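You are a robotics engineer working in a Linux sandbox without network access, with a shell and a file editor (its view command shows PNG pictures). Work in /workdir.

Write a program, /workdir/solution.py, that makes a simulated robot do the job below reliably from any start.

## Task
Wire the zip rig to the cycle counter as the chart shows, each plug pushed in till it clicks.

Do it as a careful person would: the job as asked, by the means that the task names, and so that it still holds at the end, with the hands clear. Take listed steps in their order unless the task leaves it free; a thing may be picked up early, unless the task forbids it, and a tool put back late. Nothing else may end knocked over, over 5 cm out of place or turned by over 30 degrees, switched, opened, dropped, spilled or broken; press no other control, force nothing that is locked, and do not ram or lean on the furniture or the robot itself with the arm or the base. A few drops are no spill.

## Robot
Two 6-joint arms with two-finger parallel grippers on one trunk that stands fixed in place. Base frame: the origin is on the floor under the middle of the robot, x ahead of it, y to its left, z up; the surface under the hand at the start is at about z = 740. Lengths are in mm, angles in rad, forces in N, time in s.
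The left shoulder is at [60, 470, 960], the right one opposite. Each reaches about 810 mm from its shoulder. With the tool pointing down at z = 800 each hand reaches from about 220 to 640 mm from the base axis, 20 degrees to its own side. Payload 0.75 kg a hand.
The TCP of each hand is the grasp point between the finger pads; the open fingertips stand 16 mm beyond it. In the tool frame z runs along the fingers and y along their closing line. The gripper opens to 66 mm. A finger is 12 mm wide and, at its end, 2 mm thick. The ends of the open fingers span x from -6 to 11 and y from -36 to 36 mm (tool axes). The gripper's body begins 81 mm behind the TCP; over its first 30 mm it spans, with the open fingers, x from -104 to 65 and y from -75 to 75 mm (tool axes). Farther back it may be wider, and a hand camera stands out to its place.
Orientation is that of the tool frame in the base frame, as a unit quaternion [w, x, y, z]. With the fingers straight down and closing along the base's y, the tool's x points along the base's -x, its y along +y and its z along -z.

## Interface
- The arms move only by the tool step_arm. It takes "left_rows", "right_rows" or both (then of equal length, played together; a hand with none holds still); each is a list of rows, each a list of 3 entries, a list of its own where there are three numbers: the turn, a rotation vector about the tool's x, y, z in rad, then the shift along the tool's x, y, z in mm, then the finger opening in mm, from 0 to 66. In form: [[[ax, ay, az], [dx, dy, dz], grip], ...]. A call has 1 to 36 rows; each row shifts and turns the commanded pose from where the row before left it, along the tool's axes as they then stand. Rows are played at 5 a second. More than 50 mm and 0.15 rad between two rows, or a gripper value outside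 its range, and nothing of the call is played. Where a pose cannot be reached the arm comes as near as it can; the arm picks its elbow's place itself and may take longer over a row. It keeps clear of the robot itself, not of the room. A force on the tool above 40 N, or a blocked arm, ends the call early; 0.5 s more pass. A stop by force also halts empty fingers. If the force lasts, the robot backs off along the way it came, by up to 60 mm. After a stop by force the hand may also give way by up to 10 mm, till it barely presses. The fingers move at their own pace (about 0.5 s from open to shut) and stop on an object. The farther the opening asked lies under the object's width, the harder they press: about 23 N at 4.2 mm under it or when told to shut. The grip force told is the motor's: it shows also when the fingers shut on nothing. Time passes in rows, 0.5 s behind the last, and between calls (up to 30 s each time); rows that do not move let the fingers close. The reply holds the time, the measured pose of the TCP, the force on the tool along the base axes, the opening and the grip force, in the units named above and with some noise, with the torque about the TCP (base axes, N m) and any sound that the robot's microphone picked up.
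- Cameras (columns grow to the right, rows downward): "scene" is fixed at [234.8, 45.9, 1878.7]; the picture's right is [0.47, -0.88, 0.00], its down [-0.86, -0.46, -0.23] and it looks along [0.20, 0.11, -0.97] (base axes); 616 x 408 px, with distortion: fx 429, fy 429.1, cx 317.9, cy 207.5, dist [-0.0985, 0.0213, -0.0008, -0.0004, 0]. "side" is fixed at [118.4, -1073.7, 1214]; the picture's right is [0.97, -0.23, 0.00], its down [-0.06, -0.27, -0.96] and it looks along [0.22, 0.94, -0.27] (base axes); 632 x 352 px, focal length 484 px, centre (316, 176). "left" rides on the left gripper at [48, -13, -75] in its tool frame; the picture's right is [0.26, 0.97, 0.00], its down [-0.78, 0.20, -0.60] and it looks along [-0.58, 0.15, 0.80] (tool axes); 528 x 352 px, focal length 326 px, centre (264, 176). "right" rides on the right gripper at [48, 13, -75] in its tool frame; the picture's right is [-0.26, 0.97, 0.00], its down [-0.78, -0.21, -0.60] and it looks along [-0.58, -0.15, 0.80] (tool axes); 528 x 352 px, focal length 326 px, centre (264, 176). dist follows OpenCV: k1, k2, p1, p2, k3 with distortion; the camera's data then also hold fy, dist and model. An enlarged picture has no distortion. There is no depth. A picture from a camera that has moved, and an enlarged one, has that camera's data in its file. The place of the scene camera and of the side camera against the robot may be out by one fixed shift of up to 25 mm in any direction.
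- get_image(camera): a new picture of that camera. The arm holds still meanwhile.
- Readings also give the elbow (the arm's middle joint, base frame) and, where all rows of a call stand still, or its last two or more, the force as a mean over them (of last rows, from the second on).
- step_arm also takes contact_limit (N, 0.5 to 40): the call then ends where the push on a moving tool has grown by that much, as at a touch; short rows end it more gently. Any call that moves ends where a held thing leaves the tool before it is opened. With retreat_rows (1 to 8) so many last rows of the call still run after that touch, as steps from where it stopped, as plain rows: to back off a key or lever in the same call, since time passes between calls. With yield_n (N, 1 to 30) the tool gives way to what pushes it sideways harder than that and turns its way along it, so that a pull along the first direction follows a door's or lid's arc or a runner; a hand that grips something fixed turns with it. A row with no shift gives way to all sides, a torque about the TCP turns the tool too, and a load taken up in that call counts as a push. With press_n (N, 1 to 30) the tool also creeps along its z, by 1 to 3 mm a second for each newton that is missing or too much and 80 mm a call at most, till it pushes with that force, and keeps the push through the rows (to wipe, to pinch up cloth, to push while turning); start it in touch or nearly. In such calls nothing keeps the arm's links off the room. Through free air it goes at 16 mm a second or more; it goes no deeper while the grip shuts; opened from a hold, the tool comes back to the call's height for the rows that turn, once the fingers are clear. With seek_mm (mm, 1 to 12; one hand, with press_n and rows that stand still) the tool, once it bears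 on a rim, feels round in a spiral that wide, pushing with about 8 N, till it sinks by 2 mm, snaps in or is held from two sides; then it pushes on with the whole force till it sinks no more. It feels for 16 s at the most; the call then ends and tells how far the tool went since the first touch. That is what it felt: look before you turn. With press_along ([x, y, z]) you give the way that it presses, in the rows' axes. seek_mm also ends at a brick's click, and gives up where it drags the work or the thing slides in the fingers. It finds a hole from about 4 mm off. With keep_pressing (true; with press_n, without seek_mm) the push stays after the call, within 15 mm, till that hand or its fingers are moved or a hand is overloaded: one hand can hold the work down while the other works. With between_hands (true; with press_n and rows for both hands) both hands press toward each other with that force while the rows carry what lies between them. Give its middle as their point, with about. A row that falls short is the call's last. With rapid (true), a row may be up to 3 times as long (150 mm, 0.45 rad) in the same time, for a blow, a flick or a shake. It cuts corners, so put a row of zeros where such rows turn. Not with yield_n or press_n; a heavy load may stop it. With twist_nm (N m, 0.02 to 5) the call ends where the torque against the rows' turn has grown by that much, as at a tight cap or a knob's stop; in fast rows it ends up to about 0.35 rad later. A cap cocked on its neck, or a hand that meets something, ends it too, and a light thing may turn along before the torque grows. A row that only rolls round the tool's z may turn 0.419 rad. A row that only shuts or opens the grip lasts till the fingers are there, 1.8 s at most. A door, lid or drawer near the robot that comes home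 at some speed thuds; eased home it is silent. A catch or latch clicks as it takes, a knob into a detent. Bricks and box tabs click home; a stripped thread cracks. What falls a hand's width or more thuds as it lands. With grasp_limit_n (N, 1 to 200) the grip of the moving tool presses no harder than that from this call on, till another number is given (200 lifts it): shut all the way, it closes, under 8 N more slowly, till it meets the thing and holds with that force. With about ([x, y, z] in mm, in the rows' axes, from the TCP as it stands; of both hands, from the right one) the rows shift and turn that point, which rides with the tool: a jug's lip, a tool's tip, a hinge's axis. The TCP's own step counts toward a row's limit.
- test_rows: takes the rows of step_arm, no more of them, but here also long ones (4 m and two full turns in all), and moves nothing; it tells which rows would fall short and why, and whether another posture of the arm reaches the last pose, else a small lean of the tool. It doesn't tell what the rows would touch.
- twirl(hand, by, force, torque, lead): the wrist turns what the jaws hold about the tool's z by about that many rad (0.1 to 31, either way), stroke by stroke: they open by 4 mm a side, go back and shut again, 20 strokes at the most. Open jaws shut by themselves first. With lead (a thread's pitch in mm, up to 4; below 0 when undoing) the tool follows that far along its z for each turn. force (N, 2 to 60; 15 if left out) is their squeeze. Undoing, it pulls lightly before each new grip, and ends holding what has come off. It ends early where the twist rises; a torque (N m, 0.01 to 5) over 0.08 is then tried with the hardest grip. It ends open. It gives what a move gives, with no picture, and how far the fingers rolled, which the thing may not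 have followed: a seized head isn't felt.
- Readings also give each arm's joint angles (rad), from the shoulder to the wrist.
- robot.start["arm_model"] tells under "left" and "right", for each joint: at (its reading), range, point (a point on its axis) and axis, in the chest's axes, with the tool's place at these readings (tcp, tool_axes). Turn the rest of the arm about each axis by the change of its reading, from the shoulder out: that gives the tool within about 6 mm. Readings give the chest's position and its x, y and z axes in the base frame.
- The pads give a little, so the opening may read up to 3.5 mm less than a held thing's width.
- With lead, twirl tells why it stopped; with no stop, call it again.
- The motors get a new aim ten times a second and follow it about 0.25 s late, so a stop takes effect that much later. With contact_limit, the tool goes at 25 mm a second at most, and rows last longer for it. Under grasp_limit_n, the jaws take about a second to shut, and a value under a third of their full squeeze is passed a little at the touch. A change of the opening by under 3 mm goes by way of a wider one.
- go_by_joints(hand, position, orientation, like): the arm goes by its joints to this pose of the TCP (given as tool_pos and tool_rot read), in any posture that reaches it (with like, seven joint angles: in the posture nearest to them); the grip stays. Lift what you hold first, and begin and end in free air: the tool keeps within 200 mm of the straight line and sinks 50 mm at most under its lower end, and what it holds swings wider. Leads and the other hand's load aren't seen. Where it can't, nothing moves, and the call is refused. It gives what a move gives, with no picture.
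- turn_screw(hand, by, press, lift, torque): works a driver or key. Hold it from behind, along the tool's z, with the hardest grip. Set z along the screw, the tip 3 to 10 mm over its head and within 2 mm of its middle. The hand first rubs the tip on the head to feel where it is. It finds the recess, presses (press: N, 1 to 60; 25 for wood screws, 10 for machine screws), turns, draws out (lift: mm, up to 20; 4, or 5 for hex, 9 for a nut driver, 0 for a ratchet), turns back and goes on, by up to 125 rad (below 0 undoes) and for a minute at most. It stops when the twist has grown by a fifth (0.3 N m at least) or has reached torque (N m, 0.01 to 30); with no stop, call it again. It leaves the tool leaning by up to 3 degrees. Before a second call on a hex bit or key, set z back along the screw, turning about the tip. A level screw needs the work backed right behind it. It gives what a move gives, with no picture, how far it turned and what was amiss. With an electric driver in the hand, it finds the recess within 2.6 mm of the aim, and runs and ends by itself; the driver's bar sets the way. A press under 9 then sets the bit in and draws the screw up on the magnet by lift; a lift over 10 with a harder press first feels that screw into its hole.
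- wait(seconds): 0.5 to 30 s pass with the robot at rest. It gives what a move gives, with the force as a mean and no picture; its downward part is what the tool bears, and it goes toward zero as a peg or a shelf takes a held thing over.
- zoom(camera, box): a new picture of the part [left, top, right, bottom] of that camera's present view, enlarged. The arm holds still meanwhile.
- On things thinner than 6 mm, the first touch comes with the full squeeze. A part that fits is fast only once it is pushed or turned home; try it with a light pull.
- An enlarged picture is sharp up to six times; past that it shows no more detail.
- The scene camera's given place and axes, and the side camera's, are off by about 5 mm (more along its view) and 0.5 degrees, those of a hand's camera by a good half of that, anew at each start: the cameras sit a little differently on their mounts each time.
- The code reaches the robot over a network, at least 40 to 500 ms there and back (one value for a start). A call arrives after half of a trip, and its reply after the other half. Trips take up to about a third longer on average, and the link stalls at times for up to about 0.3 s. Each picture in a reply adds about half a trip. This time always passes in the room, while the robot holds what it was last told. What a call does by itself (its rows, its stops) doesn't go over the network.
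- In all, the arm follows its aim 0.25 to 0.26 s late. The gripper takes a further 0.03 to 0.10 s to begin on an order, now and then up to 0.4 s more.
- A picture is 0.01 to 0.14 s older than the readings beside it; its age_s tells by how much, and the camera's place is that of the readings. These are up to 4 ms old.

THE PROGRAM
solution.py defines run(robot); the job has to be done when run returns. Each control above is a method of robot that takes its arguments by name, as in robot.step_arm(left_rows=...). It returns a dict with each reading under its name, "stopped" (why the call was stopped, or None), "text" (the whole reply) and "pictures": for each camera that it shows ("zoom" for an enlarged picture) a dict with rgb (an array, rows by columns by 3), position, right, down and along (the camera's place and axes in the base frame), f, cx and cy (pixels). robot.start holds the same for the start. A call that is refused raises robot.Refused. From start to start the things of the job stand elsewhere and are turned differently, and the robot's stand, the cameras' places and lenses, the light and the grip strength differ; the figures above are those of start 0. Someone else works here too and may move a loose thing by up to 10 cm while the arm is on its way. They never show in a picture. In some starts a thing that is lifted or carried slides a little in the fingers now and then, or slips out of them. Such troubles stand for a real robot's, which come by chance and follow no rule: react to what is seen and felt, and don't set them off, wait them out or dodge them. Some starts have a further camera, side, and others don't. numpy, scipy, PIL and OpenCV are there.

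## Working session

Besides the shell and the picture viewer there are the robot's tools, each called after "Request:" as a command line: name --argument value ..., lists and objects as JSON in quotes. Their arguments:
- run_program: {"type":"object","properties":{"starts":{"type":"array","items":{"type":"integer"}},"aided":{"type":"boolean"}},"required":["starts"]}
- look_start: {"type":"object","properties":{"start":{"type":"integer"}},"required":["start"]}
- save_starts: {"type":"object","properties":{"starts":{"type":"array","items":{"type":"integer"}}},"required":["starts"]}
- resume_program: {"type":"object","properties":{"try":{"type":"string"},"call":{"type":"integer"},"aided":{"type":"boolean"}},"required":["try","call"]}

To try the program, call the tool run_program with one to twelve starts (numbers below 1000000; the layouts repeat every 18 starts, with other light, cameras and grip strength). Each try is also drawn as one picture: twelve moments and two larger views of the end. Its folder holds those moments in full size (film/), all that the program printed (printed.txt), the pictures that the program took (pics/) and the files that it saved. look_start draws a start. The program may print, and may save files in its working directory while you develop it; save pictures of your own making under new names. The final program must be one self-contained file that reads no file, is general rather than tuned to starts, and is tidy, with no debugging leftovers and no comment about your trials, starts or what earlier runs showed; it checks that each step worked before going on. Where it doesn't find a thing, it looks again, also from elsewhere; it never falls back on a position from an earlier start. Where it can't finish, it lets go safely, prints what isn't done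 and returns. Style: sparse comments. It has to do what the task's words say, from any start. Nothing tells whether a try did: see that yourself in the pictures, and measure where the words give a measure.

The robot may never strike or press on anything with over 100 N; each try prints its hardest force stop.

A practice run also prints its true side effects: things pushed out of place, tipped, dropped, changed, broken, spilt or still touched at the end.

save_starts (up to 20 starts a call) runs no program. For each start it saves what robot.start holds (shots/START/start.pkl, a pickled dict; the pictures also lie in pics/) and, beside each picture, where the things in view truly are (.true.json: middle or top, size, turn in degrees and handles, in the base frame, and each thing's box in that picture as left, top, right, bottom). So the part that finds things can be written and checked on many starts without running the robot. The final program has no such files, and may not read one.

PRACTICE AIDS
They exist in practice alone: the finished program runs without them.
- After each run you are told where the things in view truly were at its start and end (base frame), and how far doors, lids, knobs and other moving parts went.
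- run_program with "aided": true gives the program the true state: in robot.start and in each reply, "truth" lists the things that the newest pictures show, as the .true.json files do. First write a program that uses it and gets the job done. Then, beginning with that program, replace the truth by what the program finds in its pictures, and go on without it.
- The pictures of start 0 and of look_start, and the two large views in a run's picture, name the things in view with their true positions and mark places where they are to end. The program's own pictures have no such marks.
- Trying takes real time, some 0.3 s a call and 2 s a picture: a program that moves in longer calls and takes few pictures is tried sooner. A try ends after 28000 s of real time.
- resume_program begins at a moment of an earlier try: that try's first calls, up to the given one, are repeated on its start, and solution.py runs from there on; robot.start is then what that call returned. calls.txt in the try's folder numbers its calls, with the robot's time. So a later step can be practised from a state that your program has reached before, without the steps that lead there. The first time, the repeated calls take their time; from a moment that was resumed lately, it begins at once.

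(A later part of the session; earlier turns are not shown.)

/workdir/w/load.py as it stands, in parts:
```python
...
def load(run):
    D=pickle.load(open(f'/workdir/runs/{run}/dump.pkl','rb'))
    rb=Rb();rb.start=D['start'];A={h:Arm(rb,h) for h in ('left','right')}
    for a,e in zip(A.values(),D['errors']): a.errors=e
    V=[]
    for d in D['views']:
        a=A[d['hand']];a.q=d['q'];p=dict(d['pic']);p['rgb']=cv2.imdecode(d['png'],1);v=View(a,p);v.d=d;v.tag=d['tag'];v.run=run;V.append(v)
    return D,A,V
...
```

```bash
cd /workdir && python3 - <<'E'
import re,glob
for f in sorted(glob.glob('runs/020_*/printed.txt')):
    cur=[]
    for l in open(f):
        m=re.search(r'aim ([\d.-]+) f (\d+) -> ([\d.-]+)',l)
        if m: cur.append('%s:%s'%(m[2],round(float(m[3]))))
        if 'snap' in l: cur.append('*')
        if ' after ' in l: print(f[5:15],' '.join(cur));cur=[]
E
grep -A16 "ready" runs/020_start1/printed.txt | sed -n 35,53p | cut -c1-150; python3 - <<'E'
import pickle
D=pickle.load(open('/workdir/runs/020_start1/dump.pkl','rb'))
print(D['start'].keys());print(D['start']['arm_model']['left']['range'])
E
```

```text
020_start0 0:2 0:3 2:6 2:8 2:10 4:11 6:15 6:18 6:20 8:23 8:28 * 8:30 8:30 0:29
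020_start0 0:4 0:5 2:7 2:8 4:9 6:12 6:15 6:17 6:18 8:19 10:22 10:26 * 10:30 10:30 0:29
020_start0 0:2 0:3 2:4 4:6 6:9 6:10 8:12 8:15 8:18 8:20 10:21 12:24 12:28 * 12:31 12:31 0:31
020_start0 0:3 0:4 2:6 4:8 6:9 8:12 8:14 10:17 10:19 12:20 14:22 16:24 16:26 16:30 * 16:31 16:31 0:30
020_start0 0:3 0:4 2:5 4:7 4:9 6:10 8:12 10:16 10:19 10:20 12:21 14:24 14:27 * 14:30 14:30 0:30
020_start0 0:5 0:7 0:10 0:11 2:13 2:16 2:18 4:19 6:20 8:22 8:24 * 10:28 10:30 0:30
020_start0 0:3 0:4 2:7 2:10 2:12 2:14 4:17 4:19 6:20 8:23 8:26 * 8:30 8:30 0:30
020_start0 0:1 0:1 2:2 4:5 4:5 6:7 8:11 8:14 8:17 8:19 10:22 10:26 * 10:30 10:30 0:30
020_start0 0:3 0:4 2:6 2:8 4:10 4:12 4:13 6:16 6:18 6:20 8:21 10:23 10:24 12:28 * 12:32 12:32 0:31
020_start0 0:2 0:2 2:5 2:6 4:9 4:11 6:14 6:16 6:18 8:20 10:21 12:23 12:26 12:28 * 12:30 12:30 0:30
020_start1 0:5 0:7 0:10 0:11 2:14 2:17 2:18 4:19 6:20 8:22 10:24 12:26 * 12:29 12:30 0:30
020_start1 0:1 0:1 2:2 4:6 4:9 4:12 4:14 4:16 4:18 6:20 8:20 10:24 10:27 * 10:30 10:30 0:30
020_start1 0:4 0:6 2:8 2:12 2:15 2:17 4:20 4:21 6:22 8:24 10:27 10:30 10:32 12:32 * 14:34 14:34 0:34
020_start1 0:3 0:3 2:6 2:10 2:13 2:16 2:19 2:20 4:22 6:24 6:27 6:31 * 6:32 6:32 0:31
020_start1 0:4 0:7 0:10 0:12 0:14 0:16 2:19 2:20 4:21 6:24 6:26 * 6:30 6:30 0:31
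020_start1 0:4 0:7 0:10 0:12 2:15 2:17 4:19 4:20 6:22 8:22 10:24 10:27 10:29 10:30 * 12:31 12:32 0:31
020_start1 0:4 0:8 0:11 0:13 0:14 2:17 2:20 2:20 4:22 6:23 8:27 * 8:32 8:32 0:32
020_start1 0:4 0:6 2:10 2:11 4:15 4:17 4:18 6:19 8:20 10:24 10:28 * 10:29 10:29 0:29
020_start1 0:3 0:5 2:9 2:10 4:13 4:16 4:17 6:19 8:20 10:25 * 10:30 10:30 0:30
020_start6 0:3 0:4 2:8 2:10 2:14 2:17 2:18 4:20 6:23 6:25 * 8:29 8:30 0:30
020_start6 0:5 0:8 0:10 0:12 2:16 2:18 4:20 4:23 4:27 * 4:30 4:30 0:30
020_start6 0:4 0:6 0:8 0:10 0:12 2:13 4:17 4:20 4:21 6:22 8:25 8:27 * 10:30 10:32 0:32
020_start6 0:1 0:1 2:1 4:1 6:4 6:4 8:5 10:7 12:10 12:12 12:16 12:17 14:20 14:23 14:27 * 14:30 14:30 0:30
020_start6 0:3 0:4 2:5 4:5 6:6 8:6 10:10 10:14 10:16 10:18 12:19 14:20 16:23 16:27 * 16:31 16:31 0:30
020_start6 0:5 0:8 0:10 2:12 2:16 2:17 4:18 6:20 8:23 8:26 8:27 * 10:29 10:29 0:29
020_start6 0:5 0:6 2:10 2:12 2:14 4:16 6:17 8:19 10:20 12:22 12:25 12:28 * 12:30 12:30 0:30
020_start6 0:0 0:0 2:0 4:0 6:4 6:4 8:4 10:5 12:8 12:10 12:12 12:16 12:19 12:23 12:28 * 12:30 12:30 0:29
020_start6 0:3 0:3 2:6 2:8 2:11 2:12 4:17 4:20 4:21 6:21 8:23 10:23 12:27 * 12:31 12:31 0:31
020_start6 0:2 0:3 2:7 2:10 2:12 4:17 4:20 4:20 6:22 8:24 8:27 * 8:30 8:30 0:30
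[159]   aim 30.0 f 10 -> 30.4 off [-0.  -0.6 -0.2] [-0.2 -0.2  0.3] F [-18.6  -5.   -0.1] w 13.2 
--
[187]   ready [ 1.3 -0.2 -0. ] [ 7.5 -6.4 -3.3] [ 0.7  0.5  1.8 -0.6  0.5  1.3]
[188]   aim 5.0 f 0 -> 4.0 off [-0.   0.5 -0.3] [-0.1 -0.   0.1] F [-8.2  5.7  3. ] w 13.3 
[189]   aim 7.0 f 0 -> 5.6 off [-0.   0.   0.1] [-0.1 -0.1  0. ] F [-8.2  5.7  2. ] w 13.3 
[190]   aim 8.6 f 2 -> 8.5 off [-0.   1.6 -0.3] [ 0.3  0.  -0.3] F [-10.    6.3   1.4] w 13.3 
[191]   aim 11.5 f 2 -> 12.1 off [-0.   1.4 -0.3] [ 0.3 -0.1 -0.2] F [-8.2  6.4  1.8] w 13.3 
[192]   aim 15.1 f 2 -> 15.0 off [-0.   1.2 -0.5] [ 0.3 -0.   0.1] F [-12.3   7.6   3.4] w 13.3 
[193]   aim 18.0 f 2 -> 16.7 off [ 0.1  1.1 -0.4] [0.4 0.2 0.2] F [-12.    7.1   2.6] w 13.3 
[194]   aim 19.7 f 4 -> 19.7 off [-0.   1.4 -0.8] [ 0.2 -0.  -0.1] F [-13.1   6.3   4.1] w 13.3 
[195]   aim 22.7 f 4 -> 21.0 off [ 0.1  1.3 -0.7] [0.2 0.2 0.1] F [-17.4  10.1   5. ] w 13.3 
[196]   aim 24.0 f 6 -> 22.0 off [ 0.   1.6 -0.6] [ 0.5  0.1 -0.3] F [-17.3   8.1   5.2] w 13.3 
[197]   aim 25.0 f 8 -> 24.0 off [-0.1  1.8 -1. ] [ 0.6 -0.3 -0.4] F [-14.8   3.7   5.1] w 13.3 
[198]   aim 27.0 f 10 -> 26.9 off [-0.1  2.  -1. ] [ 0.6 -0.2 -0.8] F [-22.9   8.6   2.9] w 13.3 
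[199]   aim 29.9 f 10 -> 30.5 off [-0.1  1.8 -1.3] [ 0.3 -0.2 -0.3] F [-22.    8.5   1.9] w 13.3 
[200]   aim 30.0 f 10 -> 31.7 off [-0.1  1.5 -1.1] [ 0.3 -0.1 -0.2] F [-22.1   9.   -0.2] w 13.3 
[201]   aim 30.0 f 12 -> 32.2 off [-0.   1.7 -1.1] [ 0.4 -0.  -0.2] F [-23.8   8.1   1.4] w 13.3 
   [202] >> heard: snap
[202]   aim 30.0 f 14 -> 33.8 off [-0.1  1.8 -1.2] [ 0.4 -0.4 -0.2] F [-21.    5.4  -1.6] w 13.3 
dict_keys(['stopped', 'text', 'time_s', 'left_tool_pos', 'left_tool_rot', 'left_ft_force', 'left_torque', 'left_width', 'left_grasp_force', 'left_joint angles', 'left_elbow', 'right_tool_pos', 'right_tool_rot', 'right_ft_force', 'right_torque', 'right_width', 'right_grasp_force', 'right_joint angles', 'right_elbow', 'chest position', 'chest axes', 'truth', 'pictures', 'arm_model'])
[[-3.05433, 3.05433], [-1.81514, 1.22173], [0.0, 0.0], [0.03491, 3.10669], [-3.05433, 3.05433], [-1.8326, 2.19911], [-3.05433, 3.05433]]
```

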